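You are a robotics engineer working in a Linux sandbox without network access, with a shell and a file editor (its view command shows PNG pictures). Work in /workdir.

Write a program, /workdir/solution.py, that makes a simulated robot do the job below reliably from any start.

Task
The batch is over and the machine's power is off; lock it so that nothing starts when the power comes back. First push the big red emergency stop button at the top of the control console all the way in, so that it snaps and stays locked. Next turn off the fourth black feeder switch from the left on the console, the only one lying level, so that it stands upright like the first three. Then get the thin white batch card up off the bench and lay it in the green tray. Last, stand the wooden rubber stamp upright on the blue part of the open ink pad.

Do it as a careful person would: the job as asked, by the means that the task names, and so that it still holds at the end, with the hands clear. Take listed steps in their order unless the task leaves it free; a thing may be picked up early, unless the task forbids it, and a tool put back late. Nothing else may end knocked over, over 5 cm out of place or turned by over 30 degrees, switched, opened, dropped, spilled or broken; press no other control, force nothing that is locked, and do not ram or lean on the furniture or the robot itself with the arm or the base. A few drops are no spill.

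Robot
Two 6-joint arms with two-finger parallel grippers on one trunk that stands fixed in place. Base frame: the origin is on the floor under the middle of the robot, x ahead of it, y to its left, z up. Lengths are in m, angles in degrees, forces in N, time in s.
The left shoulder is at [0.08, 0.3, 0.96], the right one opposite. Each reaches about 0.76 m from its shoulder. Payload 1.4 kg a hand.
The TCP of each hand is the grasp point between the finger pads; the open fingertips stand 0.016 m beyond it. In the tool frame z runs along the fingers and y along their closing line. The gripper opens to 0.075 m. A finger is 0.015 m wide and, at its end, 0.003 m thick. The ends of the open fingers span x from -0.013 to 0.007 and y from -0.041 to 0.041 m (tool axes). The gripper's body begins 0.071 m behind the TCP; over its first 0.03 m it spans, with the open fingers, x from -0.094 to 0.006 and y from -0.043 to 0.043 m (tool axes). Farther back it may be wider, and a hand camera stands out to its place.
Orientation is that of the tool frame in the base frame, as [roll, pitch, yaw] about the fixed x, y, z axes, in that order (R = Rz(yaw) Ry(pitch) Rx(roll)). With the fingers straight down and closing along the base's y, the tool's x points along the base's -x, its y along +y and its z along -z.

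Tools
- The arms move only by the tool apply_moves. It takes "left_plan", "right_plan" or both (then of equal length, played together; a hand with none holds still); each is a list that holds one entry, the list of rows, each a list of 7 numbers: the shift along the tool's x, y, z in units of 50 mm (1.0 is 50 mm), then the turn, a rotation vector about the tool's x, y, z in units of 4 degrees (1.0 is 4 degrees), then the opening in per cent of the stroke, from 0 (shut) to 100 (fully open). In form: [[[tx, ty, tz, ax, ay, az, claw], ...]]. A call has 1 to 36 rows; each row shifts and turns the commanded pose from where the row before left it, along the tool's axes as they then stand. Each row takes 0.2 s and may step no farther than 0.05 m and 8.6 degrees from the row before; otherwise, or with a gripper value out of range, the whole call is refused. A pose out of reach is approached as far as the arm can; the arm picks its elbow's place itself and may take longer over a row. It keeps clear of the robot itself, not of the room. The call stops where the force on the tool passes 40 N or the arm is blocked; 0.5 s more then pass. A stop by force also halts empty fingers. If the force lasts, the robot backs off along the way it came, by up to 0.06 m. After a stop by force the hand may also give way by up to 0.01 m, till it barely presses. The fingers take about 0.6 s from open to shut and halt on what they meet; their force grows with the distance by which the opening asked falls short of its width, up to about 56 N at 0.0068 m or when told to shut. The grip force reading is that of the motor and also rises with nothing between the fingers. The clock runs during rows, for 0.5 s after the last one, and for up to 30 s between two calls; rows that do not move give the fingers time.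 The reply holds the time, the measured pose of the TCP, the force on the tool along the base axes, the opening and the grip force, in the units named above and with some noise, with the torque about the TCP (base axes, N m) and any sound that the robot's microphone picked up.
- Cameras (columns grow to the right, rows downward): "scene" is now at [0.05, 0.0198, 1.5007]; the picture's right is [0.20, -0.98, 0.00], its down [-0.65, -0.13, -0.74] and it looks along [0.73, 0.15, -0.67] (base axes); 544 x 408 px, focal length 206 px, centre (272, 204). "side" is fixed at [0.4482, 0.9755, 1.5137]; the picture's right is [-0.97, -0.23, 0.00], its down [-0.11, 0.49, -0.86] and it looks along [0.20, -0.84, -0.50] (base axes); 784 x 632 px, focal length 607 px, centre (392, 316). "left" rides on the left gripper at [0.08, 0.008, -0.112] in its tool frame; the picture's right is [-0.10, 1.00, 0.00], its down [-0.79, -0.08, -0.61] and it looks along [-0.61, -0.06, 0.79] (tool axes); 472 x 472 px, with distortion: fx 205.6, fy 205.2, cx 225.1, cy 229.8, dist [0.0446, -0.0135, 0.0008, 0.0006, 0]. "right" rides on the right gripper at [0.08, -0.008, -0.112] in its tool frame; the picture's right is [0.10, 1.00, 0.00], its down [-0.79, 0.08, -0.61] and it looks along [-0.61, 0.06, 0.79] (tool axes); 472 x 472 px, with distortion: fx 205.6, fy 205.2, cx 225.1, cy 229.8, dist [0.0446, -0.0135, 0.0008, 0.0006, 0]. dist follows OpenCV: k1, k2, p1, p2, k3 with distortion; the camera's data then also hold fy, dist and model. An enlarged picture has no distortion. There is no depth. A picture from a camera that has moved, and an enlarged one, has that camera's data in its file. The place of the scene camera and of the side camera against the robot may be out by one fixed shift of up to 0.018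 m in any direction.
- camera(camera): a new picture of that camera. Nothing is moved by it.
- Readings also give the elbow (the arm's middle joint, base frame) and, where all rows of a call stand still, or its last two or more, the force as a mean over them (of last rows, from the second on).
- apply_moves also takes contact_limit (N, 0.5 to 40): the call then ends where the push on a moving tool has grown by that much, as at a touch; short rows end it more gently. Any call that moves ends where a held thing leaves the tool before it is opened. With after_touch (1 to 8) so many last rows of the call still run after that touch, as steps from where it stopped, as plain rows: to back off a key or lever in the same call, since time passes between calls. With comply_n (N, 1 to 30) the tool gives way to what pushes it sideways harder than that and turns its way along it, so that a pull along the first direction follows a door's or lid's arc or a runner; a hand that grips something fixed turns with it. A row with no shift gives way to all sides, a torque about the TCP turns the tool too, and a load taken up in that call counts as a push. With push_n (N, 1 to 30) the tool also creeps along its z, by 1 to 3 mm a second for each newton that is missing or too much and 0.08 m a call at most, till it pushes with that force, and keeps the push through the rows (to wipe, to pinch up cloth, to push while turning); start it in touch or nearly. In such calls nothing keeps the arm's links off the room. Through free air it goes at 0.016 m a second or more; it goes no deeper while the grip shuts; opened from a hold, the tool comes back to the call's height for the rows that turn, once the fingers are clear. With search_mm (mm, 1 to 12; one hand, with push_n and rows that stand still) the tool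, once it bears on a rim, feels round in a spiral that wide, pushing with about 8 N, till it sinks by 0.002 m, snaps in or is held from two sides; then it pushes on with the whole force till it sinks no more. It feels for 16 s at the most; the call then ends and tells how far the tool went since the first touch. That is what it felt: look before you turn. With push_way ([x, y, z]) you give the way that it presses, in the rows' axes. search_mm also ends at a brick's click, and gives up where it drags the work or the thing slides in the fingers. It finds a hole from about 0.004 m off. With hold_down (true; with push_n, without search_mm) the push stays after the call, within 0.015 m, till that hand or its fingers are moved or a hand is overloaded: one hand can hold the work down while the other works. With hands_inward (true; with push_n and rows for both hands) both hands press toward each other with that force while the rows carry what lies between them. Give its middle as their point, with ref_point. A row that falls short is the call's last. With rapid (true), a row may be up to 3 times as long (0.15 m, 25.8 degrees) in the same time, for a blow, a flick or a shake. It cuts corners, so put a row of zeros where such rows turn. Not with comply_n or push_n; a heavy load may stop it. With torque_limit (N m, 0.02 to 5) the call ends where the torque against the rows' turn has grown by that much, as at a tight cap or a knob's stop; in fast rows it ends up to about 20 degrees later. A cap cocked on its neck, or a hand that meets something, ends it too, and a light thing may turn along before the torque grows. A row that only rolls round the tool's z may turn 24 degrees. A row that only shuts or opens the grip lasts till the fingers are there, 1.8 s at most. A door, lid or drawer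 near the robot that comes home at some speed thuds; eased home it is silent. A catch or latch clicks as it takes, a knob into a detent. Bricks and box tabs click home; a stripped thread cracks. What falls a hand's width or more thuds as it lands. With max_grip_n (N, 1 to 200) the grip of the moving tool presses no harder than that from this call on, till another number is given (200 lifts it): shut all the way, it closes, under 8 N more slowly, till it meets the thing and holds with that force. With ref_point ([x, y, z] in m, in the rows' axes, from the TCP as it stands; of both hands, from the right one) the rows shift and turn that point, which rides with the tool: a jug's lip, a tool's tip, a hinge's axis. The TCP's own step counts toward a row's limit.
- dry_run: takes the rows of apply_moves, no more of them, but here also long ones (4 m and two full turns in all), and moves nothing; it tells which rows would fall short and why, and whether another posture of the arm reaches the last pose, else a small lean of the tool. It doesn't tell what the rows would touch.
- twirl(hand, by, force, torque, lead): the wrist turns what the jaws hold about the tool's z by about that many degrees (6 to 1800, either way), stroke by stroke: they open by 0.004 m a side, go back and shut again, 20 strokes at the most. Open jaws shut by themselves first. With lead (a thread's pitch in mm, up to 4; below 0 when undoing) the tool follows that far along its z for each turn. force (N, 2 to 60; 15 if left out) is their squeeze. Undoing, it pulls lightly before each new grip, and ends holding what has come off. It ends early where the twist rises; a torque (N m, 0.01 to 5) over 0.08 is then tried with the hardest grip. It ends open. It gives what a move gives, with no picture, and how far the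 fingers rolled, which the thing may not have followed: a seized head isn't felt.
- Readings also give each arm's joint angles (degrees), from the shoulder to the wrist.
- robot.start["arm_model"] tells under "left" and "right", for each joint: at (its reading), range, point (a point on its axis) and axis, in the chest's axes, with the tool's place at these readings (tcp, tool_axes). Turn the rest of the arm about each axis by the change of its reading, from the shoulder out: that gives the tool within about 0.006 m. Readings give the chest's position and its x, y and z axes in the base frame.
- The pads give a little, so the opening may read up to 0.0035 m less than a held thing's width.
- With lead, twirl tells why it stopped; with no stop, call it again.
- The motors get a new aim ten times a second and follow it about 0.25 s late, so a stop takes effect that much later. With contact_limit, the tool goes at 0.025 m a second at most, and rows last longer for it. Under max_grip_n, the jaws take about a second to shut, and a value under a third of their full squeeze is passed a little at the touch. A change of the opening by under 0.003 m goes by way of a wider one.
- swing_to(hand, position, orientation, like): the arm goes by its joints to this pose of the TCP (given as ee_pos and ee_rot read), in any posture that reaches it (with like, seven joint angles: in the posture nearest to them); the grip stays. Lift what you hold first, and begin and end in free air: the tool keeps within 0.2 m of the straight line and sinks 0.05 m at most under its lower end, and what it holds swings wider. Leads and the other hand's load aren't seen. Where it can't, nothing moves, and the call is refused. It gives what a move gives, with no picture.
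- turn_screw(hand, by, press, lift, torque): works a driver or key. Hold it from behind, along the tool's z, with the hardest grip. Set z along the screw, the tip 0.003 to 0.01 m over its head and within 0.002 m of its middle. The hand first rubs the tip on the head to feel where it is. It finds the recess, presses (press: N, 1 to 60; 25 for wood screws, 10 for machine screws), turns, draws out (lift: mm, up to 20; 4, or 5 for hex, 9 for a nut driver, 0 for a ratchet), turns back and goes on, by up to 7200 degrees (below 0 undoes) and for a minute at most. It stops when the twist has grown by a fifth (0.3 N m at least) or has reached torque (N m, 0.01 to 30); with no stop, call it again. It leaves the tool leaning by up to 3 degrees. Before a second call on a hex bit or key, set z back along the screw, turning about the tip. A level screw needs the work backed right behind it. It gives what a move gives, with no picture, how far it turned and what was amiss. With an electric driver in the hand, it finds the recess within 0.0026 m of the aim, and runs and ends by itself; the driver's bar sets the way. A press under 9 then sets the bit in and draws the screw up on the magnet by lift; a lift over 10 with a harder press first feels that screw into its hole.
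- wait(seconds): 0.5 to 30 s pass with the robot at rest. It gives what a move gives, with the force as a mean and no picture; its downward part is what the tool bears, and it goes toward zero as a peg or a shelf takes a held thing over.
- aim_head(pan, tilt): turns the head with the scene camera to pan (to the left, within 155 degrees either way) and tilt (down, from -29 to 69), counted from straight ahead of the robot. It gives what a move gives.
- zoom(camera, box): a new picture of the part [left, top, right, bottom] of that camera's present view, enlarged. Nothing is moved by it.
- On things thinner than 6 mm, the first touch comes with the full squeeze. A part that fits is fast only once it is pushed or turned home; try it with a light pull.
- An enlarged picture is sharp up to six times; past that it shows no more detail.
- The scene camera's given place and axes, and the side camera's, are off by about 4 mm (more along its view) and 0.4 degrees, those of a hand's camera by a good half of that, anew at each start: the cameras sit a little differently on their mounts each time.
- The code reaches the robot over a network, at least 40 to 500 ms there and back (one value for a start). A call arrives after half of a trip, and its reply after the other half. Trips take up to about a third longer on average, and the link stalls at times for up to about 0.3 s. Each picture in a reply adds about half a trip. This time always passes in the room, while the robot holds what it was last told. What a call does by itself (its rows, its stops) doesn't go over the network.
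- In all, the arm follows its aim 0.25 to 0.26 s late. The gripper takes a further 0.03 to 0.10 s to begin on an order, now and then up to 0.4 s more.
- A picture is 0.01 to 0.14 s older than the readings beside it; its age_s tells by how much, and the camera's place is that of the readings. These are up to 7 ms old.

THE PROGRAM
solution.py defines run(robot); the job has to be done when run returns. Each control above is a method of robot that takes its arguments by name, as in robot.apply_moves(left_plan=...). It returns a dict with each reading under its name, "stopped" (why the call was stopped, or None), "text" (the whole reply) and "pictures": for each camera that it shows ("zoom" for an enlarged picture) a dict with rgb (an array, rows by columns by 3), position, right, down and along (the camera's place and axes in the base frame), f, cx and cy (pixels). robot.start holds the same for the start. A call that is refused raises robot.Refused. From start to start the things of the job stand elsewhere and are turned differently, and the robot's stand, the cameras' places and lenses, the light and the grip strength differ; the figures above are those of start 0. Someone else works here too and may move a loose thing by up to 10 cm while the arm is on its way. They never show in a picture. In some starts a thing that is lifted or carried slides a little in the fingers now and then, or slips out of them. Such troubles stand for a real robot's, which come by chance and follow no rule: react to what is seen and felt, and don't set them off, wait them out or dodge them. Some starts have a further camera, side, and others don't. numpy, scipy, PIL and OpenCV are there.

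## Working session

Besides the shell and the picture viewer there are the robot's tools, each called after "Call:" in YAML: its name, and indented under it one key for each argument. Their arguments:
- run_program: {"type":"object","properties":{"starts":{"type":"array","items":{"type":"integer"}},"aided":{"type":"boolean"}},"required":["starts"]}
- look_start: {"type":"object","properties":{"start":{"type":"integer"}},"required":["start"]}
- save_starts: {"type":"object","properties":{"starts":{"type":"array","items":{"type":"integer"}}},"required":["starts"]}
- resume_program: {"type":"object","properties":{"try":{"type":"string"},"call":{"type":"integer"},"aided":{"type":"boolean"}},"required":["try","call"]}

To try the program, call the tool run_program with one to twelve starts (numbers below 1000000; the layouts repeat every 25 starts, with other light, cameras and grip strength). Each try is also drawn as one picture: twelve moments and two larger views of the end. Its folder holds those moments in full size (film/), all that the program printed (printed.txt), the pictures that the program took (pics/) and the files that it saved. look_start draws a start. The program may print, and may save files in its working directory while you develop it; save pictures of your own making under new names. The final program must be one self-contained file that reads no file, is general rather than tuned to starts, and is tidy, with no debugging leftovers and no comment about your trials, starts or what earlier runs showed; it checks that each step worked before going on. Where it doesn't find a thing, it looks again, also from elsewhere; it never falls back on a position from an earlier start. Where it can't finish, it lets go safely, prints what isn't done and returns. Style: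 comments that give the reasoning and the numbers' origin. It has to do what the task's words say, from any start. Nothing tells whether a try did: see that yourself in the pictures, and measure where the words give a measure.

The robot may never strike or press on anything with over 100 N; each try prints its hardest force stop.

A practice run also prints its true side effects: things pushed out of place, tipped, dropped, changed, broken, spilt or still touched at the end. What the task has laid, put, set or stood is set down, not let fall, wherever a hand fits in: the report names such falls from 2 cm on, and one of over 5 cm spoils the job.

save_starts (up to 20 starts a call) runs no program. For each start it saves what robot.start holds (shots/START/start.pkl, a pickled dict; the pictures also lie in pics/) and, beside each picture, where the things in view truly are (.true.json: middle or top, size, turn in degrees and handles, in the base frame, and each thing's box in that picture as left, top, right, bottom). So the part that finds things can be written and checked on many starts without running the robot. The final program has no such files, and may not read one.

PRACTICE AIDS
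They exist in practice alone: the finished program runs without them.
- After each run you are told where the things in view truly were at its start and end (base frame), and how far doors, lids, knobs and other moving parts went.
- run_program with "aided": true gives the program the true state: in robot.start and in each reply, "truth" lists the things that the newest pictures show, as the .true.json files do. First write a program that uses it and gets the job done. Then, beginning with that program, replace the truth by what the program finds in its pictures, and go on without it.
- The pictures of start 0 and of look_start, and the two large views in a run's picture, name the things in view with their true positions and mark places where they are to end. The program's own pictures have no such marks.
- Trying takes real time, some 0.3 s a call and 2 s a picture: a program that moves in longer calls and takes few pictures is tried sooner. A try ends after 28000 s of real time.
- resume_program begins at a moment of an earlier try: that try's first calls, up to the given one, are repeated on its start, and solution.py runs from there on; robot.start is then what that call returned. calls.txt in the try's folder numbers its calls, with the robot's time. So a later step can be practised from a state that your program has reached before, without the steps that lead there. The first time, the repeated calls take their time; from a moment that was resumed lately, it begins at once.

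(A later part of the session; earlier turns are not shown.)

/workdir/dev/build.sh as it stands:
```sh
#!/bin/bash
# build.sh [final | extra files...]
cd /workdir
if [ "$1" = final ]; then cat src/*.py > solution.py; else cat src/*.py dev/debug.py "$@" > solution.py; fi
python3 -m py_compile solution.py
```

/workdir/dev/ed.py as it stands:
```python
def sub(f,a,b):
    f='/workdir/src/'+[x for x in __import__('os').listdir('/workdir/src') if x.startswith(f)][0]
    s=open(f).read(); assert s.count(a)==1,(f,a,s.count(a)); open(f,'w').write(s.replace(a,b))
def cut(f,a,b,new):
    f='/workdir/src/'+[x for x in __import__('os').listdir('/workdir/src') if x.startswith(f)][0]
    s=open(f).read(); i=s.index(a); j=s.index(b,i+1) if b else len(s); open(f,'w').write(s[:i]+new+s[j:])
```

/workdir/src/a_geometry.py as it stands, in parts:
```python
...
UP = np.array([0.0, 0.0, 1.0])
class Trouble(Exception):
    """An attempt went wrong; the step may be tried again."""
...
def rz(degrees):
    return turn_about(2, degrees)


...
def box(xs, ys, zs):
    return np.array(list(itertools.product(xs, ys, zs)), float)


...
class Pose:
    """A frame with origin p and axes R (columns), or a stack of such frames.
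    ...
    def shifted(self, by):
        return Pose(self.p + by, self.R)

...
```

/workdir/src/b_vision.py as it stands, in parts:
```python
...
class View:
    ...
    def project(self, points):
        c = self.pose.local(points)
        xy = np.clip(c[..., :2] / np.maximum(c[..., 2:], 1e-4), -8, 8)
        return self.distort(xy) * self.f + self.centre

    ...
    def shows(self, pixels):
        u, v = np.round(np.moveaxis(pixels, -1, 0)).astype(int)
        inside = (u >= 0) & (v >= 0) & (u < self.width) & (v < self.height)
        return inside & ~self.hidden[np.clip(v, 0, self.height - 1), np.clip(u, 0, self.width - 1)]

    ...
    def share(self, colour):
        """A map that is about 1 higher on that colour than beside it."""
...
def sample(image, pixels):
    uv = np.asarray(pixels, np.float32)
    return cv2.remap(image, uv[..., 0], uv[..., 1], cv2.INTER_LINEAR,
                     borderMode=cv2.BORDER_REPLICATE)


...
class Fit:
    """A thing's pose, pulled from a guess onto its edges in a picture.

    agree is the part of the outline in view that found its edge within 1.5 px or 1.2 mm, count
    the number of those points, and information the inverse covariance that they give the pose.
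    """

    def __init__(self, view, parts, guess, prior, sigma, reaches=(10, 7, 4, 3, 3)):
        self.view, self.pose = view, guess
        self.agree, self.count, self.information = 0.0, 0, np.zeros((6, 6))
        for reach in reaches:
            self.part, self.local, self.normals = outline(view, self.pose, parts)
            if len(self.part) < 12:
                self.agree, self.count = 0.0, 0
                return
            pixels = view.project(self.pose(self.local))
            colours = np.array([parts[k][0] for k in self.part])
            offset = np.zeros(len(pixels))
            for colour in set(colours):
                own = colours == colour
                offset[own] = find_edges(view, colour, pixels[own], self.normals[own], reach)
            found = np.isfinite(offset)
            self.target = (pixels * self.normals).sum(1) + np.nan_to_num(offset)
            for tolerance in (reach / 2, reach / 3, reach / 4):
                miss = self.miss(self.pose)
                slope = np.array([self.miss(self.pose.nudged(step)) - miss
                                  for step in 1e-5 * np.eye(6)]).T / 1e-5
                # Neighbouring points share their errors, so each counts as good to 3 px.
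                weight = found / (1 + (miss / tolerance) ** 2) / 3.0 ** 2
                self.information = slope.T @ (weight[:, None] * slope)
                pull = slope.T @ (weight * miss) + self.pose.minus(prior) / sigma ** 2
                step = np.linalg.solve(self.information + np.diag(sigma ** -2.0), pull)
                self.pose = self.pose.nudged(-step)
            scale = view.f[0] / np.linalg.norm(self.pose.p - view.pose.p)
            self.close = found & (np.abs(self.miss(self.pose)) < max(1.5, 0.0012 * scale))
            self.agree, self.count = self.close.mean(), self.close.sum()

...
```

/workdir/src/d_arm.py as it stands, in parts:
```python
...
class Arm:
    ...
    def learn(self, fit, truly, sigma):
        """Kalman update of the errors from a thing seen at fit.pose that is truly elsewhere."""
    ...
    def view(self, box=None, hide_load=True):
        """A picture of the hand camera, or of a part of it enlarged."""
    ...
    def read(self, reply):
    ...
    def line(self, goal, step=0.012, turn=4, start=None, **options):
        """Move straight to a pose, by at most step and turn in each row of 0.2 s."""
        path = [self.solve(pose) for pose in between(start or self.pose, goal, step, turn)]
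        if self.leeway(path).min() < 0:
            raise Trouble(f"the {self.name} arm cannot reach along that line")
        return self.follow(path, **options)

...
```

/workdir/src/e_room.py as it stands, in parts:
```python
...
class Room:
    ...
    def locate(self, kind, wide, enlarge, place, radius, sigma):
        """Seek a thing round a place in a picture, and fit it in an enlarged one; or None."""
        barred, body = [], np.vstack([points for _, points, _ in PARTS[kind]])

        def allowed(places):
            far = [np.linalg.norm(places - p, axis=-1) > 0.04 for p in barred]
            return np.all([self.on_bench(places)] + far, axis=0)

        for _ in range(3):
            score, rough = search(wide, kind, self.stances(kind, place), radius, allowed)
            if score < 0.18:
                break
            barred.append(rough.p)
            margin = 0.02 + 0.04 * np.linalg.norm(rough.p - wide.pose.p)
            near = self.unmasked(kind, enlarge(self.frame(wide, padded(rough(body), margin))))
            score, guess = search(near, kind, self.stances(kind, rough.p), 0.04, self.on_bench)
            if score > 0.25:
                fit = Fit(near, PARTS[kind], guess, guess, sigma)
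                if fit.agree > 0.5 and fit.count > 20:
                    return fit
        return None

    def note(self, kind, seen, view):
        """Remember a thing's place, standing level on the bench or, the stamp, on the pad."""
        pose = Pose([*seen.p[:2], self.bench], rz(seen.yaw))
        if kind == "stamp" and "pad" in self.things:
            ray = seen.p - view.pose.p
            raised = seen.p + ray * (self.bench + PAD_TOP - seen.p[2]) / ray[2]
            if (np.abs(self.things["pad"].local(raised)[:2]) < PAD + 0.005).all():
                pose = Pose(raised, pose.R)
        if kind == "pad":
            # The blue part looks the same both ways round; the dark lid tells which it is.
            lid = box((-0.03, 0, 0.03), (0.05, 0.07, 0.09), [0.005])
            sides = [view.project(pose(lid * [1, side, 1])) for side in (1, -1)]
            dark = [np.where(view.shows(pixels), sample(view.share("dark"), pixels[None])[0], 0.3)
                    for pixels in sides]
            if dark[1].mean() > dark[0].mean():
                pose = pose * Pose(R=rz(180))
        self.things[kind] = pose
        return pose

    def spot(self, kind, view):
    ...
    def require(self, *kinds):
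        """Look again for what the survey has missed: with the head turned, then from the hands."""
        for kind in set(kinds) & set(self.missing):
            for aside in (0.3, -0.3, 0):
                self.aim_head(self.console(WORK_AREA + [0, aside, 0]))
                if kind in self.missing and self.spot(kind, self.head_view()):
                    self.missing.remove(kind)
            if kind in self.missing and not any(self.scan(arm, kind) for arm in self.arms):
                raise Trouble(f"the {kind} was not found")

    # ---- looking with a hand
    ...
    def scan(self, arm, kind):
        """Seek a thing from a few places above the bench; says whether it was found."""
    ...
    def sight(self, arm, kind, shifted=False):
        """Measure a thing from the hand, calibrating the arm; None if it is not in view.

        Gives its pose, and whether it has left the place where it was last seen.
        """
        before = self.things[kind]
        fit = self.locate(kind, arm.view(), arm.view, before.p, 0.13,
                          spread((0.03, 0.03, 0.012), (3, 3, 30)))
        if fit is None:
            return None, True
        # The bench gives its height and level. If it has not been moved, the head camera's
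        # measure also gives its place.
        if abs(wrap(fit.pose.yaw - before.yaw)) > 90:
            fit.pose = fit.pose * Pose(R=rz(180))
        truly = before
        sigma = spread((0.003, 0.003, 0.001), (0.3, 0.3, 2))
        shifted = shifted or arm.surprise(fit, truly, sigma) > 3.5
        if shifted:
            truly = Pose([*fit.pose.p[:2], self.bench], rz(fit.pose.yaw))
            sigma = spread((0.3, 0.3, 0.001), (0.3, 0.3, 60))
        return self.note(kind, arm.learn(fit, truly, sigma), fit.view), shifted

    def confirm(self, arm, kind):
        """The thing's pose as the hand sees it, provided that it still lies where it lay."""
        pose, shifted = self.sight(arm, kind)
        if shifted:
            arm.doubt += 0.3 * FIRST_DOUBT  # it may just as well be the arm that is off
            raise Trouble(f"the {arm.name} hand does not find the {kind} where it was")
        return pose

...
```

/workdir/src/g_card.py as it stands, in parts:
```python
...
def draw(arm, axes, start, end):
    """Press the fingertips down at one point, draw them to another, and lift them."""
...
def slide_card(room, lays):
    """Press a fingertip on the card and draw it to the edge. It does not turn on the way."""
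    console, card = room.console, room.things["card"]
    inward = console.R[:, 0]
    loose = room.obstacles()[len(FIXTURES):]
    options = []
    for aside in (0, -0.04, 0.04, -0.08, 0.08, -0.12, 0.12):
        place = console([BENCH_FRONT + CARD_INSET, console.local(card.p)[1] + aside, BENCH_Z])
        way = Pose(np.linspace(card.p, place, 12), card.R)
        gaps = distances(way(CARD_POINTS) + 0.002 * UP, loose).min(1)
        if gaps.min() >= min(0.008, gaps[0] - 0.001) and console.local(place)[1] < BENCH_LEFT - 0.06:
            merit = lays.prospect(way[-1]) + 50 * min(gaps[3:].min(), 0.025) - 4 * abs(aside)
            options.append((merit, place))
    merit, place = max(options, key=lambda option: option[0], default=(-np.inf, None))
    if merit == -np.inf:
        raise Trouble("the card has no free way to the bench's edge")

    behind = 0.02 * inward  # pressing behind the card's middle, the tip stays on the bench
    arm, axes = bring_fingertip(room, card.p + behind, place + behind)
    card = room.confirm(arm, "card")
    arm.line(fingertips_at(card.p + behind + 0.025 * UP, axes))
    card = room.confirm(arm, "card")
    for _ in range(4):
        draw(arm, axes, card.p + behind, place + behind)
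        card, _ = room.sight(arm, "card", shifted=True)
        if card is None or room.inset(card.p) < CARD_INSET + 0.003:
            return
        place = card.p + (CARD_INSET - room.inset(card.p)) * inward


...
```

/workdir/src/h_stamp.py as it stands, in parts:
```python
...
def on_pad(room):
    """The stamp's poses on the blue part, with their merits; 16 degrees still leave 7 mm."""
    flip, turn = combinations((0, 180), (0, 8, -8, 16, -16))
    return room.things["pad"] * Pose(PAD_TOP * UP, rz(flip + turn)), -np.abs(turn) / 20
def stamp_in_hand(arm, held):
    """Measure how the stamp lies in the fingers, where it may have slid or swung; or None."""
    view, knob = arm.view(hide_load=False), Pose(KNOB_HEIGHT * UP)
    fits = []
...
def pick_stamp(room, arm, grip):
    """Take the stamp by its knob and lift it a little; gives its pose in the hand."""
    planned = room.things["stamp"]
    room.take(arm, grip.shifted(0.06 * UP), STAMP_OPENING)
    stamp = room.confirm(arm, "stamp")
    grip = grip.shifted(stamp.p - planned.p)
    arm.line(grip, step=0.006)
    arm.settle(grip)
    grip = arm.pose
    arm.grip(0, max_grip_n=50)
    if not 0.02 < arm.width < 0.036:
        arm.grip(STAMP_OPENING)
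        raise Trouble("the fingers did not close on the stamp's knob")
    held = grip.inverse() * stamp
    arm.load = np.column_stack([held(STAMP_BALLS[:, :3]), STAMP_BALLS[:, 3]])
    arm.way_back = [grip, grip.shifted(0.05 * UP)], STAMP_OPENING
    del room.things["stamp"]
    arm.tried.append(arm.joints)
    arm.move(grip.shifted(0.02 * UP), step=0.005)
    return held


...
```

View /workdir/pics/m.png

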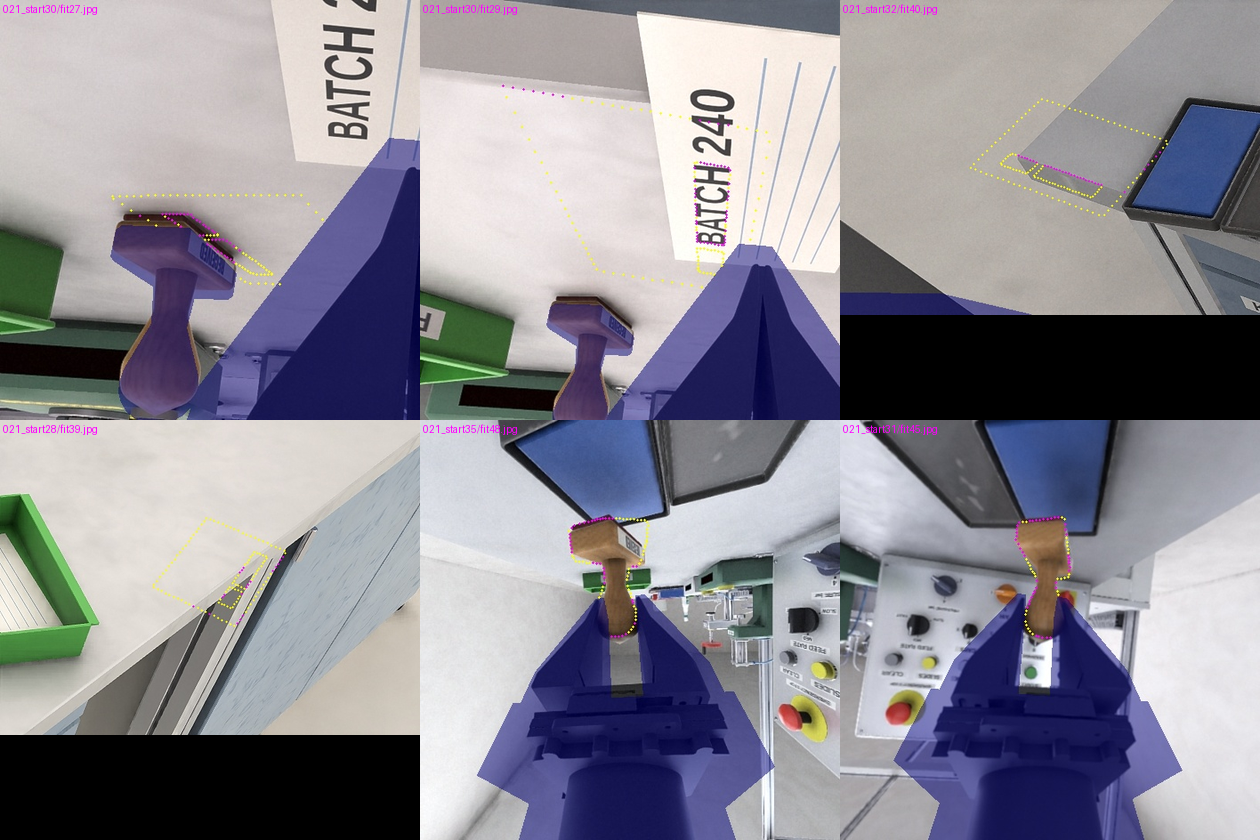

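```bash
cd /workdir && cat dev/ed.py && cat > /tmp/e6.py <<'E'
exec(open('/workdir/dev/ed.py').read())
sub('b','within 1.5 px or 1.2 mm, count','within 1.5 px or 2 mm, count')
sub('b','max(1.5, 0.0012 * scale)','max(1.5, 0.002 * scale)')
sub('e','''                if fit.agree > 0.5 and fit.count > 20:''','''                # Shadows and edges of the bench match up to half of the colourless card.
                if fit.agree > (0.6 if kind == "card" else 0.5) and fit.count > 20:''')
# the lid is only sought when the pad is found anew
cut('e','''        if kind == "pad":
            # The blue part''','''        self.things[kind] = pose
        return pose
''','''        if kind == "pad" and anew:
            # The blue part looks the same both ways round; the dark lid tells which it is.
            lid = box((-0.03, 0, 0.03), (0.05, 0.07, 0.09), [0.005])
            sides = [view.project(pose(lid * [1, side, 1])) for side in (1, -1)]
            dark = [np.where(view.shows(pixels), sample(view.share("dark"), pixels[None])[0], 0.3)
                    for pixels in sides]
            if dark[1].mean() > dark[0].mean():
                pose = pose * Pose(R=rz(180))
''')
sub('e','def note(self, kind, seen, view):','def note(self, kind, seen, view, anew=True):')
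sub('e','return self.note(kind, arm.learn(fit, truly, sigma), fit.view), shifted','return self.note(kind, arm.learn(fit, truly, sigma), fit.view, anew=False), shifted')
sub('e','''(0.003, 0.003, 0.001), (0.3, 0.3, 2))''','''(0.003, 0.003, 0.001), (0.3, 0.3, 6 if kind == "stamp" else 2))''')
sub('e','''            if kind in self.missing and not any(self.scan(arm, kind) for arm in self.arms):
                raise Trouble(f"the {kind} was not found")
''','''            if kind in self.missing:
                if not any(self.scan(arm, kind) for arm in self.arms):
                    raise Trouble(f"the {kind} was not found")
                self.missing.remove(kind)
''')
sub('g','''        draw(arm, axes, card.p + behind, place + behind)
''','''        draw(arm, axes, card.p + behind, place + behind)
        room.things["card"] = Pose(place, card.R)
''')
sub('h','''    grip = grip.shifted(stamp.p - planned.p)
    arm.line(grip, step=0.006)
''','''    arm.line(grip.shifted(stamp.p - planned.p + 0.025 * UP), step=0.008)
    stamp = room.confirm(arm, "stamp")
    grip = grip.shifted(stamp.p - planned.p)
    arm.line(grip, step=0.006)
''')
sub('h','''-np.abs(turn) / 20
def stamp_in''','''-np.abs(turn) / 20


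def stamp_in''')
E
python3 /tmp/e6.py && dev/build.sh /dev/null && sed -n '/def note/,/return pose/p' src/e_room.py
```

```text
def sub(f,a,b):
    f='/workdir/src/'+[x for x in __import__('os').listdir('/workdir/src') if x.startswith(f)][0]
    s=open(f).read(); assert s.count(a)==1,(f,a,s.count(a)); open(f,'w').write(s.replace(a,b))
def cut(f,a,b,new):
    f='/workdir/src/'+[x for x in __import__('os').listdir('/workdir/src') if x.startswith(f)][0]
    s=open(f).read(); i=s.index(a); j=s.index(b,i+1) if b else len(s); open(f,'w').write(s[:i]+new+s[j:])
    def note(self, kind, seen, view, anew=True):
        """Remember a thing's place, standing level on the bench or, the stamp, on the pad."""
        pose = Pose([*seen.p[:2], self.bench], rz(seen.yaw))
        if kind == "stamp" and "pad" in self.things:
            ray = seen.p - view.pose.p
            raised = seen.p + ray * (self.bench + PAD_TOP - seen.p[2]) / ray[2]
            if (np.abs(self.things["pad"].local(raised)[:2]) < PAD + 0.005).all():
                pose = Pose(raised, pose.R)
        if kind == "pad" and anew:
            # The blue part looks the same both ways round; the dark lid tells which it is.
            lid = box((-0.03, 0, 0.03), (0.05, 0.07, 0.09), [0.005])
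            sides = [view.project(pose(lid * [1, side, 1])) for side in (1, -1)]
            dark = [np.where(view.shows(pixels), sample(view.share("dark"), pixels[None])[0], 0.3)
                    for pixels in sides]
            if dark[1].mean() > dark[0].mean():
                pose = pose * Pose(R=rz(180))
        self.things[kind] = pose
        return pose
```

Call:
run_program:
  starts: [36,37,38,39,40,41,42,43,44,45,46,47]

```text
start 36: the program ran to its end; ended at 252 s after 157 calls; force stops 0; side effects: none; picture: runs/022_start36/film.png
truly, at the start (base frame, m): emergency stop middle [0.788, 0.22, 1.175], slid to 0.0 (shut 0.0, open 0.008); end cap feeder switch middle [0.807, 0.317, 1.015], turned to 90.0 degrees (shut 0.0, open 90.0); index card middle [0.395, 0.199, 0.88], turned -106.0 degrees; passed tray middle [0.571, -0.067, 0.9], turned -176.0 degrees; rubber stamp middle [0.501, 0.105, 0.919], turned -23.0 degrees; ink pad top [0.581, 0.404, 0.894], turned -48.0 degrees; tools drawer middle [0.581, 0.22, 0.766], slid to 0.0 (shut 0.0, open 0.4); ink pad middle [0.608, 0.428, 0.888], turned -48.0 degrees; keys drawer middle [0.581, 0.22, 0.651], slid to 0.0 (shut 0.0, open 0.4); kitchen scale tare button middle [0.614, -0.515, 0.899], slid to -0.0 (shut 0.0, open 0.002); kitchen scale middle [0.7, -0.46, 0.889], turned -90.0 degrees
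truly, at the end (base frame, m): emergency stop middle [0.796, 0.22, 1.175], slid to 0.008 (shut 0.0, open 0.008); end cap feeder switch middle [0.807, 0.317, 1.015], turned to -0.0 degrees (shut 0.0, open 90.0); index card middle [0.572, -0.078, 0.883], turned -173.0 degrees; passed tray middle [0.571, -0.067, 0.9], turned -176.0 degrees; rubber stamp middle [0.572, 0.403, 0.933], turned -48.0 degrees; ink pad top [0.581, 0.404, 0.894], turned -48.0 degrees
truly, parts that move: emergency stop slides from 0 (shut) to 8 (open) mm: 0 at the start, 0 to 8 on the way, 8 at the end; end cap feeder switch turns from 0 (shut) to 90 (open) degrees: 90 at the start, -0 to 90 on the way, -0 at the end; tools drawer slides from 0 (shut) to 400 (open) mm: 0 at the start, 0 to 0 on the way, 0 at the end; keys drawer slides from 0 (shut) to 400 (open) mm: 0 at the start, 0 to 0 on the way, 0 at the end; kitchen scale tare button slides from 0 (shut) to 2 (open) mm: -0 at the start, -0 to -0 on the way, -0 at the end; index button slides from 0 (shut) to 4 (open) mm: -0 at the start, -0 to -0 on the way, -0 at the end; stop button slides from 0 (shut) to 4 (open) mm: -0 at the start, -0 to -0 on the way, -0 at the end; valve body feeder switch turns from 0 (shut) to 90 (open) degrees: 0 at the start, 0 to 0 on the way, 0 at the end
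All four steps are done.

start 37: the program ran to its end; ended at 379 s after 174 calls; force stops 0; side effects: none; picture: runs/022_start37/film.png
truly, at the start (base frame, m): emergency stop middle [0.788, 0.22, 1.175], slid to 0.0 (shut 0.0, open 0.008); end cap feeder switch middle [0.807, 0.317, 1.015], turned to 90.0 degrees (shut 0.0, open 90.0); index card middle [0.467, 0.252, 0.88], turned 137.0 degrees; passed tray middle [0.614, -0.013, 0.9], turned -26.0 degrees; rubber stamp middle [0.638, 0.129, 0.919], turned -100.0 degrees; ink pad top [0.579, 0.403, 0.894], turned -171.0 degrees; ink pad middle [0.585, 0.367, 0.888], turned -171.0 degrees; tools drawer middle [0.581, 0.22, 0.766], slid to 0.0 (shut 0.0, open 0.4); kitchen scale tare button middle [0.614, -0.515, 0.899], slid to -0.0 (shut 0.0, open 0.002); keys drawer middle [0.581, 0.22, 0.651], slid to 0.0 (shut 0.0, open 0.4); kitchen scale middle [0.7, -0.46, 0.889], turned -90.0 degrees
truly, at the end (base frame, m): emergency stop middle [0.796, 0.22, 1.175], slid to 0.008 (shut 0.0, open 0.008); end cap feeder switch middle [0.807, 0.317, 1.015], turned to -0.0 degrees (shut 0.0, open 90.0); index card middle [0.609, 0.007, 0.883], turned 154.0 degrees; passed tray middle [0.615, -0.012, 0.9], turned -26.0 degrees; rubber stamp middle [0.578, 0.399, 0.933], turned 10.0 degrees; ink pad top [0.579, 0.403, 0.894], turned -171.0 degrees
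truly, parts that move: emergency stop slides from 0 (shut) to 8 (open) mm: 0 at the start, 0 to 8 on the way, 8 at the end; end cap feeder switch turns from 0 (shut) to 90 (open) degrees: 90 at the start, -0 to 90 on the way, -0 at the end; tools drawer slides from 0 (shut) to 400 (open) mm: 0 at the start, 0 to 0 on the way, 0 at the end; kitchen scale tare button slides from 0 (shut) to 2 (open) mm: -0 at the start, -0 to -0 on the way, -0 at the end; keys drawer slides from 0 (shut) to 400 (open) mm: 0 at the start, 0 to 0 on the way, 0 at the end; index button slides from 0 (shut) to 4 (open) mm: -0 at the start, -0 to -0 on the way, -0 at the end; valve body feeder switch turns from 0 (shut) to 90 (open) degrees: 0 at the start, 0 to 0 on the way, 0 at the end; stop button slides from 0 (shut) to 4 (open) mm: -0 at the start, -0 to -0 on the way, -0 at the end
Looking again: the right hand does not find the card where it was
All four steps are done.

start 38: the program ran to its end; ended at 327 s after 166 calls; force stops 0; side effects: none; picture: runs/022_start38/film.png
truly, at the start (base frame, m): emergency stop middle [0.788, 0.22, 1.175], slid to 0.0 (shut 0.0, open 0.008); end cap feeder switch middle [0.807, 0.317, 1.015], turned to 90.0 degrees (shut 0.0, open 90.0); index card middle [0.47, 0.096, 0.88], turned 32.0 degrees; passed tray middle [0.638, -0.021, 0.9], turned -89.0 degrees; rubber stamp middle [0.629, 0.252, 0.919], turned 88.0 degrees; ink pad top [0.383, 0.288, 0.894], turned 2.0 degrees; ink pad middle [0.382, 0.324, 0.888], turned 2.0 degrees; tools drawer middle [0.581, 0.22, 0.766], slid to 0.0 (shut 0.0, open 0.4); kitchen scale tare button middle [0.614, -0.515, 0.899], slid to -0.0 (shut 0.0, open 0.002); keys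 drawer middle [0.581, 0.22, 0.651], slid to 0.0 (shut 0.0, open 0.4); kitchen scale middle [0.7, -0.46, 0.889], turned -90.0 degrees
truly, at the end (base frame, m): emergency stop middle [0.796, 0.22, 1.175], slid to 0.008 (shut 0.0, open 0.008); end cap feeder switch middle [0.807, 0.317, 1.015], turned to -0.0 degrees (shut 0.0, open 90.0); index card middle [0.649, -0.022, 0.883], turned 94.0 degrees; passed tray middle [0.638, -0.021, 0.9], turned -89.0 degrees; rubber stamp middle [0.381, 0.294, 0.933], turned 0.0 degrees; ink pad top [0.383, 0.288, 0.894], turned 2.0 degrees; ink pad middle [0.382, 0.324, 0.888], turned 2.0 degrees
truly, parts that move: emergency stop slides from 0 (shut) to 8 (open) mm: 0 at the start, 0 to 8 on the way, 8 at the end; end cap feeder switch turns from 0 (shut) to 90 (open) degrees: 90 at the start, -0 to 90 on the way, -0 at the end; tools drawer slides from 0 (shut) to 400 (open) mm: 0 at the start, 0 to 0 on the way, 0 at the end; kitchen scale tare button slides from 0 (shut) to 2 (open) mm: -0 at the start, -0 to -0 on the way, -0 at the end; keys drawer slides from 0 (shut) to 400 (open) mm: 0 at the start, 0 to 0 on the way, 0 at the end; index button slides from 0 (shut) to 4 (open) mm: -0 at the start, -0 to -0 on the way, -0 at the end; stop button slides from 0 (shut) to 4 (open) mm: -0 at the start, -0 to -0 on the way, -0 at the end; valve body feeder switch turns from 0 (shut) to 90 (open) degrees: 0 at the start, 0 to 0 on the way, 0 at the end
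All four steps are done.

start 39: the program ran to its end; ended at 283 s after 175 calls; force stops 0; side effects: none; picture: runs/022_start39/film.png
truly, at the start (base frame, m): emergency stop middle [0.738, -0.08, 1.175], slid to 0.0 (shut 0.0, open 0.008); end cap feeder switch middle [0.757, 0.017, 1.015], turned to 90.0 degrees (shut 0.0, open 90.0); index card middle [0.348, -0.087, 0.88], turned -63.0 degrees; passed tray middle [0.544, -0.399, 0.9], turned -28.0 degrees; rubber stamp middle [0.615, -0.116, 0.919], turned -29.0 degrees; ink pad top [0.395, 0.127, 0.894], turned 65.0 degrees; ink pad middle [0.362, 0.143, 0.888], turned 65.0 degrees
truly, at the end (base frame, m): emergency stop middle [0.746, -0.08, 1.175], slid to 0.008 (shut 0.0, open 0.008); end cap feeder switch middle [0.757, 0.017, 1.015], turned to 0.3 degrees (shut 0.0, open 90.0); index card middle [0.559, -0.395, 0.883], turned -29.0 degrees; passed tray middle [0.544, -0.399, 0.9], turned -28.0 degrees; rubber stamp middle [0.394, 0.12, 0.933], turned 63.0 degrees; ink pad top [0.395, 0.127, 0.894], turned 65.0 degrees
truly, parts that move: emergency stop slides from 0 (shut) to 8 (open) mm: 0 at the start, 0 to 8 on the way, 8 at the end; end cap feeder switch turns from 0 (shut) to 90 (open) degrees: 90 at the start, -0 to 90 on the way, 0.3 at the end; start button slides from 0 (shut) to 4 (open) mm: -0 at the start, -0 to -0 on the way, -0 at the end; reset button slides from 0 (shut) to 4 (open) mm: -0 at the start, -0 to -0 on the way, -0 at the end; main housing feeder switch turns from 0 (shut) to 90 (open) degrees: 0 at the start, 0 to 0 on the way, 0 at the end; stop button slides from 0 (shut) to 4 (open) mm: -0 at the start, -0 to -0 on the way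, -0 at the end; spare housing feeder switch turns from 0 (shut) to 90 (open) degrees: 0 at the start, 0 to 0 on the way, 0 at the end; valve body feeder switch turns from 0 (shut) to 90 (open) degrees: 0 at the start, 0 to 0 on the way, 0 at the end
All four steps are done.

start 40: the program ran to its end; ended at 397 s after 190 calls; force stops 1, the hardest at 40 N; side effects: none; picture: runs/022_start40/film.png
truly, at the start (base frame, m): emergency stop middle [0.791, 0.253, 1.175], slid to 0.0 (shut 0.0, open 0.008); end cap feeder switch middle [0.736, 0.335, 1.015], turned to 90.0 degrees (shut 0.0, open 90.0); index card middle [0.595, -0.012, 0.88], turned 176.0 degrees; passed tray middle [0.79, -0.06, 0.9], turned 52.0 degrees; rubber stamp middle [0.704, 0.206, 0.919], turned -130.0 degrees; ink pad top [0.435, 0.108, 0.894], turned -60.0 degrees; main switch middle [0.606, 0.465, 0.932], turned to 0.0 degrees (shut 0.0, open 90.0); spare housing feeder switch middle [0.596, 0.475, 1.015], turned to 0.0 degrees (shut 0.0, open 90.0); main housing feeder switch middle [0.642, 0.429, 1.015], turned to 0.0 degrees (shut 0.0, open 90.0); ink pad middle [0.466, 0.126, 0.888], turned -60.0 degrees; reset button middle [0.599, 0.479, 1.085], slid to -0.0 (shut 0.0, open 0.004); air shut-off valve middle [0.692, 0.381, 0.932], turned to 90.0 degrees (shut 0.0, open 90.0); start button middle [0.646, 0.432, 1.085], slid to -0.0 (shut 0.0, open 0.004); valve body feeder switch middle [0.689, 0.382, 1.015], turned to 0.0 degrees (shut 0.0, open 90.0); stop button middle [0.692, 0.385, 1.085], slid to -0.0 (shut 0.0, open 0.004); pressure regulator middle [0.777, 0.296, 0.932], turned to 120.0 degrees (shut -120.0, open 120.0)
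truly, at the end (base frame, m): emergency stop middle [0.796, 0.259, 1.175], slid to 0.008 (shut 0.0, open 0.008); end cap feeder switch middle [0.736, 0.335, 1.015], turned to 0.5 degrees (shut 0.0, open 90.0); index card middle [0.784, -0.069, 0.883], turned -134.0 degrees; passed tray middle [0.797, -0.058, 0.9], turned 52.0 degrees; rubber stamp middle [0.437, 0.114, 0.933], turned 120.0 degrees; ink pad top [0.435, 0.108, 0.894], turned -60.0 degrees
truly, parts that move: emergency stop slides from 0 (shut) to 8 (open) mm: 0 at the start, 0 to 8 on the way, 8 at the end; end cap feeder switch turns from 0 (shut) to 90 (open) degrees: 90 at the start, -0 to 90 on the way, 0.5 at the end; main switch turns from 0 (shut) to 90 (open) degrees: 0 at the start, 0 to 0 on the way, 0 at the end; spare housing feeder switch turns from 0 (shut) to 90 (open) degrees: 0 at the start, 0 to 0 on the way, 0 at the end; main housing feeder switch turns from 0 (shut) to 90 (open) degrees: 0 at the start, 0 to 0 on the way, 0 at the end; reset button slides from 0 (shut) to 4 (open) mm: -0 at the start, -0 to -0 on the way, -0 at the end; air shut-off valve turns from 0 (shut) to 90 (open) degrees: 90 at the start, 90 to 90 on the way, 90 at the end; start button slides from 0 (shut) to 4 (open) mm: -0 at the start, -0 to -0 on the way, -0 at the end
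All four steps are done.

start 41: the program ran to its end; ended at 272 s after 163 calls; force stops 1, the hardest at 40 N; side effects: none; picture: runs/022_start41/film.png
truly, at the start (base frame, m): emergency stop middle [0.791, 0.253, 1.175], slid to 0.0 (shut 0.0, open 0.008); end cap feeder switch middle [0.736, 0.335, 1.015], turned to 90.0 degrees (shut 0.0, open 90.0); index card middle [0.576, -0.01, 0.88], turned -24.0 degrees; passed tray middle [0.692, -0.19, 0.9], turned 112.0 degrees; rubber stamp middle [0.642, 0.075, 0.919], turned -80.0 degrees; ink pad top [0.443, 0.244, 0.894], turned -32.0 degrees; ink pad middle [0.462, 0.275, 0.888], turned -32.0 degrees; main switch middle [0.606, 0.465, 0.932], turned to 0.0 degrees (shut 0.0, open 90.0); spare housing feeder switch middle [0.596, 0.475, 1.015], turned to 0.0 degrees (shut 0.0, open 90.0); main housing feeder switch middle [0.642, 0.429, 1.015], turned to 0.0 degrees (shut 0.0, open 90.0); reset button middle [0.599, 0.479, 1.085], slid to -0.0 (shut 0.0, open 0.004); air shut-off valve middle [0.692, 0.381, 0.932], turned to 90.0 degrees (shut 0.0, open 90.0); start button middle [0.646, 0.432, 1.085], slid to -0.0 (shut 0.0, open 0.004); valve body feeder switch middle [0.689, 0.382, 1.015], turned to 0.0 degrees (shut 0.0, open 90.0); stop button middle [0.692, 0.385, 1.085], slid to -0.0 (shut 0.0, open 0.004)
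truly, at the end (base frame, m): emergency stop middle [0.796, 0.259, 1.175], slid to 0.008 (shut 0.0, open 0.008); end cap feeder switch middle [0.736, 0.335, 1.015], turned to 0.0 degrees (shut 0.0, open 90.0); index card middle [0.702, -0.187, 0.883], turned -72.0 degrees; passed tray middle [0.692, -0.19, 0.9], turned 112.0 degrees; rubber stamp middle [0.43, 0.245, 0.933], turned -28.0 degrees; ink pad top [0.443, 0.244, 0.894], turned -32.0 degrees
truly, parts that move: emergency stop slides from 0 (shut) to 8 (open) mm: 0 at the start, 0 to 8 on the way, 8 at the end; end cap feeder switch turns from 0 (shut) to 90 (open) degrees: 90 at the start, -0 to 90 on the way, 0 at the end; main switch turns from 0 (shut) to 90 (open) degrees: 0 at the start, 0 to 0 on the way, 0 at the end; spare housing feeder switch turns from 0 (shut) to 90 (open) degrees: 0 at the start, 0 to 0 on the way, 0 at the end; main housing feeder switch turns from 0 (shut) to 90 (open) degrees: 0 at the start, 0 to 0 on the way, 0 at the end; reset button slides from 0 (shut) to 4 (open) mm: -0 at the start, -0 to -0 on the way, -0 at the end; air shut-off valve turns from 0 (shut) to 90 (open) degrees: 90 at the start, 90 to 90 on the way, 90 at the end; start button slides from 0 (shut) to 4 (open) mm: -0 at the start, -0 to -0 on the way, -0 at the end
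All four steps are done.

start 42: the program ran to its end; ended at 315 s after 181 calls; force stops 0; side effects: none; picture: runs/022_start42/film.png
truly, at the start (base frame, m): emergency stop middle [0.788, -0.23, 1.175], slid to 0.0 (shut 0.0, open 0.008); end cap feeder switch middle [0.807, -0.133, 1.015], turned to 90.0 degrees (shut 0.0, open 90.0); index card middle [0.441, -0.393, 0.88], turned -55.0 degrees; passed tray middle [0.637, -0.409, 0.9], turned -94.0 degrees; rubber stamp middle [0.696, -0.234, 0.919], turned -154.0 degrees; ink pad top [0.528, -0.072, 0.894], turned 52.0 degrees; tools drawer middle [0.581, -0.23, 0.766], slid to 0.0 (shut 0.0, open 0.4); ink pad middle [0.499, -0.05, 0.888], turned 52.0 degrees; keys drawer middle [0.581, -0.23, 0.651], slid to 0.0 (shut 0.0, open 0.4)
truly, at the end (base frame, m): emergency stop middle [0.796, -0.23, 1.175], slid to 0.008 (shut 0.0, open 0.008); end cap feeder switch middle [0.807, -0.133, 1.015], turned to 0.4 degrees (shut 0.0, open 90.0); index card middle [0.646, -0.4, 0.883], turned -95.0 degrees; passed tray middle [0.637, -0.409, 0.9], turned -94.0 degrees; rubber stamp middle [0.52, -0.075, 0.933], turned -130.0 degrees; ink pad top [0.528, -0.072, 0.894], turned 52.0 degrees
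truly, parts that move: emergency stop slides from 0 (shut) to 8 (open) mm: 0 at the start, 0 to 8 on the way, 8 at the end; end cap feeder switch turns from 0 (shut) to 90 (open) degrees: 90 at the start, -0 to 90 on the way, 0.4 at the end; tools drawer slides from 0 (shut) to 400 (open) mm: 0 at the start, 0 to 0 on the way, 0 at the end; keys drawer slides from 0 (shut) to 400 (open) mm: 0 at the start, 0 to 0 on the way, 0 at the end; reset button slides from 0 (shut) to 4 (open) mm: -0 at the start, -0 to -0 on the way, -0 at the end; spare housing feeder switch turns from 0 (shut) to 90 (open) degrees: 0 at the start, 0 to 0 on the way, 0 at the end; start button slides from 0 (shut) to 4 (open) mm: -0 at the start, -0 to -0 on the way, -0 at the end; main housing feeder switch turns from 0 (shut) to 90 (open) degrees: 0 at the start, 0 to 0 on the way, 0 at the end
Looking again: the right hand does not find the card where it was
All four steps are done.

start 43: the program ran to its end; ended at 268 s after 170 calls; force stops 0; side effects: none; picture: runs/022_start43/film.png
truly, at the start (base frame, m): emergency stop middle [0.788, 0.27, 1.175], slid to 0.0 (shut 0.0, open 0.008); end cap feeder switch middle [0.807, 0.367, 1.015], turned to 90.0 degrees (shut 0.0, open 90.0); index card middle [0.495, 0.209, 0.88], turned 137.0 degrees; passed tray middle [0.495, 0.006, 0.9], turned 55.0 degrees; rubber stamp middle [0.643, 0.178, 0.919], turned -16.0 degrees; ink pad top [0.557, 0.349, 0.894], turned 28.0 degrees; ink pad middle [0.54, 0.381, 0.888], turned 28.0 degrees; tools drawer middle [0.581, 0.27, 0.766], slid to 0.0 (shut 0.0, open 0.4); kitchen scale tare button middle [0.614, -0.465, 0.899], slid to -0.0 (shut 0.0, open 0.002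); keys drawer middle [0.581, 0.27, 0.651], slid to 0.0 (shut 0.0, open 0.4); kitchen scale middle [0.7, -0.41, 0.889], turned -90.0 degrees
truly, at the end (base frame, m): emergency stop middle [0.796, 0.27, 1.175], slid to 0.008 (shut 0.0, open 0.008); end cap feeder switch middle [0.807, 0.367, 1.015], turned to -0.0 degrees (shut 0.0, open 90.0); index card middle [0.507, -0.001, 0.883], turned 56.0 degrees; passed tray middle [0.495, 0.006, 0.9], turned 55.0 degrees; rubber stamp middle [0.545, 0.35, 0.933], turned 28.0 degrees; ink pad top [0.557, 0.349, 0.894], turned 28.0 degrees
truly, parts that move: emergency stop slides from 0 (shut) to 8 (open) mm: 0 at the start, 0 to 8 on the way, 8 at the end; end cap feeder switch turns from 0 (shut) to 90 (open) degrees: 90 at the start, -0 to 90 on the way, -0 at the end; tools drawer slides from 0 (shut) to 400 (open) mm: 0 at the start, 0 to 0 on the way, 0 at the end; kitchen scale tare button slides from 0 (shut) to 2 (open) mm: -0 at the start, -0 to -0 on the way, -0 at the end; keys drawer slides from 0 (shut) to 400 (open) mm: 0 at the start, 0 to 0 on the way, 0 at the end; index button slides from 0 (shut) to 4 (open) mm: -0 at the start, -0 to -0 on the way, -0 at the end; slides button slides from 0 (shut) to 4 (open) mm: -0 at the start, -0 to -0 on the way, -0 at the end; stop button slides from 0 (shut) to 4 (open) mm: -0 at the start, -0 to -0 on the way, -0 at the end
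All four steps are done.

start 44: the program ran to its end; ended at 302 s after 159 calls; force stops 0; side effects: none; picture: runs/022_start44/film.png
truly, at the start (base frame, m): emergency stop middle [0.788, 0.27, 1.175], slid to 0.0 (shut 0.0, open 0.008); end cap feeder switch middle [0.807, 0.367, 1.015], turned to 90.0 degrees (shut 0.0, open 90.0); index card middle [0.457, 0.306, 0.88], turned -179.0 degrees; passed tray middle [0.426, -0.041, 0.9], turned -177.0 degrees; rubber stamp middle [0.649, 0.228, 0.919], turned 27.0 degrees; ink pad top [0.615, 0.397, 0.894], turned 41.0 degrees; tools drawer middle [0.581, 0.27, 0.766], slid to 0.0 (shut 0.0, open 0.4); ink pad middle [0.591, 0.424, 0.888], turned 41.0 degrees; kitchen scale tare button middle [0.614, -0.465, 0.899], slid to -0.0 (shut 0.0, open 0.002); keys drawer middle [0.581, 0.27, 0.651], slid to 0.0 (shut 0.0, open 0.4); kitchen scale middle [0.7, -0.41, 0.889], turned -90.0 degrees
truly, at the end (base frame, m): emergency stop middle [0.796, 0.27, 1.175], slid to 0.008 (shut 0.0, open 0.008); end cap feeder switch middle [0.807, 0.367, 1.015], turned to -0.0 degrees (shut 0.0, open 90.0); index card middle [0.429, -0.034, 0.883], turned 176.0 degrees; passed tray middle [0.426, -0.041, 0.9], turned -177.0 degrees; rubber stamp middle [0.608, 0.395, 0.933], turned 44.0 degrees; ink pad top [0.615, 0.397, 0.894], turned 41.0 degrees
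truly, parts that move: emergency stop slides from 0 (shut) to 8 (open) mm: 0 at the start, 0 to 8 on the way, 8 at the end; end cap feeder switch turns from 0 (shut) to 90 (open) degrees: 90 at the start, -0 to 90 on the way, -0 at the end; tools drawer slides from 0 (shut) to 400 (open) mm: 0 at the start, 0 to 0 on the way, 0 at the end; kitchen scale tare button slides from 0 (shut) to 2 (open) mm: -0 at the start, -0 to -0 on the way, -0 at the end; keys drawer slides from 0 (shut) to 400 (open) mm: 0 at the start, 0 to 0 on the way, 0 at the end; index button slides from 0 (shut) to 4 (open) mm: -0 at the start, -0 to -0 on the way, -0 at the end; slides button slides from 0 (shut) to 4 (open) mm: -0 at the start, -0 to -0 on the way, -0 at the end; stop button slides from 0 (shut) to 4 (open) mm: -0 at the start, -0 to -0 on the way, -0 at the end
All four steps are done.

start 45: the program ran to its end; ended at 336 s after 162 calls; force stops 0; side effects: none; picture: runs/022_start45/film.png
truly, at the start (base frame, m): emergency stop middle [0.738, 0.12, 1.175], slid to 0.0 (shut 0.0, open 0.008); end cap feeder switch middle [0.757, 0.217, 1.015], turned to 90.0 degrees (shut 0.0, open 90.0); index card middle [0.347, 0.077, 0.88], turned -140.0 degrees; passed tray middle [0.549, -0.154, 0.9], turned -179.0 degrees; rubber stamp middle [0.471, 0.094, 0.919], turned 48.0 degrees; ink pad top [0.355, 0.2, 0.894], turned 2.0 degrees; ink pad middle [0.354, 0.236, 0.888], turned 2.0 degrees; tools drawer middle [0.531, 0.12, 0.766], slid to 0.0 (shut 0.0, open 0.4); kitchen scale middle [0.65, -0.56, 0.889], turned -90.0 degrees
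truly, at the end (base frame, m): emergency stop middle [0.746, 0.12, 1.175], slid to 0.008 (shut 0.0, open 0.008); end cap feeder switch middle [0.757, 0.217, 1.015], turned to 0.0 degrees (shut 0.0, open 90.0); index card middle [0.55, -0.163, 0.883], turned -174.0 degrees; passed tray middle [0.549, -0.154, 0.9], turned -179.0 degrees; rubber stamp middle [0.352, 0.207, 0.933], turned -1.0 degrees; ink pad top [0.355, 0.2, 0.894], turned 2.0 degrees
truly, parts that move: emergency stop slides from 0 (shut) to 8 (open) mm: 0 at the start, 0 to 8 on the way, 8 at the end; end cap feeder switch turns from 0 (shut) to 90 (open) degrees: 90 at the start, -0 to 90 on the way, 0 at the end; tools drawer slides from 0 (shut) to 400 (open) mm: 0 at the start, 0 to 0 on the way, 0 at the end; stop button slides from 0 (shut) to 4 (open) mm: -0 at the start, -0 to -0 on the way, -0 at the end; valve body feeder switch turns from 0 (shut) to 90 (open) degrees: 0 at the start, 0 to 0 on the way, 0 at the end; index button slides from 0 (shut) to 4 (open) mm: -0 at the start, -0 to -0 on the way, -0 at the end; start button slides from 0 (shut) to 4 (open) mm: -0 at the start, -0 to -0 on the way, -0 at the end; main housing feeder switch turns from 0 (shut) to 90 (open) degrees: 0 at the start, 0 to 0 on the way, 0 at the end
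All four steps are done.

start 46: the program ran to its end; ended at 272 s after 160 calls; force stops 0; side effects: none; picture: runs/022_start46/film.png
truly, at the start (base frame, m): emergency stop middle [0.788, 0.22, 1.175], slid to 0.0 (shut 0.0, open 0.008); end cap feeder switch middle [0.807, 0.317, 1.015], turned to 90.0 degrees (shut 0.0, open 90.0); index card middle [0.486, 0.111, 0.88], turned -5.0 degrees; passed tray middle [0.442, -0.075, 0.9], turned 102.0 degrees; rubber stamp middle [0.637, 0.108, 0.919], turned -174.0 degrees; ink pad top [0.489, 0.485, 0.894], turned -90.0 degrees; ink pad middle [0.525, 0.485, 0.888], turned -90.0 degrees; tools drawer middle [0.581, 0.22, 0.766], slid to 0.0 (shut 0.0, open 0.4); keys drawer middle [0.581, 0.22, 0.651], slid to 0.0 (shut 0.0, open 0.4); kitchen scale tare button middle [0.614, -0.515, 0.899], slid to -0.0 (shut 0.0, open 0.002); kitchen scale middle [0.7, -0.46, 0.889], turned -90.0 degrees
truly, at the end (base frame, m): emergency stop middle [0.796, 0.22, 1.175], slid to 0.008 (shut 0.0, open 0.008); end cap feeder switch middle [0.807, 0.317, 1.015], turned to 0.1 degrees (shut 0.0, open 90.0); index card middle [0.451, -0.078, 0.883], turned -75.0 degrees; passed tray middle [0.442, -0.075, 0.9], turned 102.0 degrees; rubber stamp middle [0.482, 0.482, 0.933], turned -92.0 degrees; ink pad top [0.489, 0.485, 0.894], turned -90.0 degrees
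truly, parts that move: emergency stop slides from 0 (shut) to 8 (open) mm: 0 at the start, 0 to 8 on the way, 8 at the end; end cap feeder switch turns from 0 (shut) to 90 (open) degrees: 90 at the start, -0 to 90 on the way, 0.1 at the end; tools drawer slides from 0 (shut) to 400 (open) mm: 0 at the start, 0 to 0 on the way, 0 at the end; keys drawer slides from 0 (shut) to 400 (open) mm: 0 at the start, 0 to 0 on the way, 0 at the end; kitchen scale tare button slides from 0 (shut) to 2 (open) mm: -0 at the start, -0 to -0 on the way, -0 at the end; index button slides from 0 (shut) to 4 (open) mm: -0 at the start, -0 to -0 on the way, -0 at the end; stop button slides from 0 (shut) to 4 (open) mm: -0 at the start, -0 to -0 on the way, -0 at the end; valve body feeder switch turns from 0 (shut) to 90 (open) degrees: 0 at the start, 0 to 0 on the way, 0 at the end
All four steps are done.

start 47: the program ran to its end; ended at 349 s after 190 calls; force stops 0; side effects: none; picture: runs/022_start47/film.png
truly, at the start (base frame, m): emergency stop middle [0.791, 0.253, 1.175], slid to 0.0 (shut 0.0, open 0.008); end cap feeder switch middle [0.736, 0.335, 1.015], turned to 90.0 degrees (shut 0.0, open 90.0); index card middle [0.525, 0.051, 0.88], turned -5.0 degrees; passed tray middle [0.654, -0.169, 0.9], turned -41.0 degrees; rubber stamp middle [0.67, -0.016, 0.919], turned -89.0 degrees; ink pad top [0.541, 0.229, 0.894], turned -48.0 degrees; ink pad middle [0.568, 0.253, 0.888], turned -48.0 degrees; main switch middle [0.606, 0.465, 0.932], turned to 0.0 degrees (shut 0.0, open 90.0); spare housing feeder switch middle [0.596, 0.475, 1.015], turned to 0.0 degrees (shut 0.0, open 90.0); main housing feeder switch middle [0.642, 0.429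, 1.015], turned to 0.0 degrees (shut 0.0, open 90.0); reset button middle [0.599, 0.479, 1.085], slid to -0.0 (shut 0.0, open 0.004); air shut-off valve middle [0.692, 0.381, 0.932], turned to 90.0 degrees (shut 0.0, open 90.0); start button middle [0.646, 0.432, 1.085], slid to -0.0 (shut 0.0, open 0.004); valve body feeder switch middle [0.689, 0.382, 1.015], turned to 0.0 degrees (shut 0.0, open 90.0); stop button middle [0.692, 0.385, 1.085], slid to -0.0 (shut 0.0, open 0.004)
truly, at the end (base frame, m): emergency stop middle [0.796, 0.259, 1.175], slid to 0.008 (shut 0.0, open 0.008); end cap feeder switch middle [0.736, 0.335, 1.015], turned to -0.0 degrees (shut 0.0, open 90.0); index card middle [0.662, -0.161, 0.883], turned -44.0 degrees; passed tray middle [0.654, -0.169, 0.9], turned -41.0 degrees; rubber stamp middle [0.538, 0.23, 0.933], turned -48.0 degrees; ink pad top [0.541, 0.229, 0.894], turned -48.0 degrees
truly, parts that move: emergency stop slides from 0 (shut) to 8 (open) mm: 0 at the start, 0 to 8 on the way, 8 at the end; end cap feeder switch turns from 0 (shut) to 90 (open) degrees: 90 at the start, -0 to 90 on the way, -0 at the end; main switch turns from 0 (shut) to 90 (open) degrees: 0 at the start, 0 to 0 on the way, 0 at the end; spare housing feeder switch turns from 0 (shut) to 90 (open) degrees: 0 at the start, 0 to 0 on the way, 0 at the end; main housing feeder switch turns from 0 (shut) to 90 (open) degrees: 0 at the start, 0 to 0 on the way, 0 at the end; reset button slides from 0 (shut) to 4 (open) mm: -0 at the start, -0 to -0 on the way, -0 at the end; air shut-off valve turns from 0 (shut) to 90 (open) degrees: 90 at the start, 90 to 90 on the way, 90 at the end; start button slides from 0 (shut) to 4 (open) mm: -0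 at the start, -0 to -0 on the way, -0 at the end
Looking again: the left hand does not find the card where it was
All four steps are done.
```

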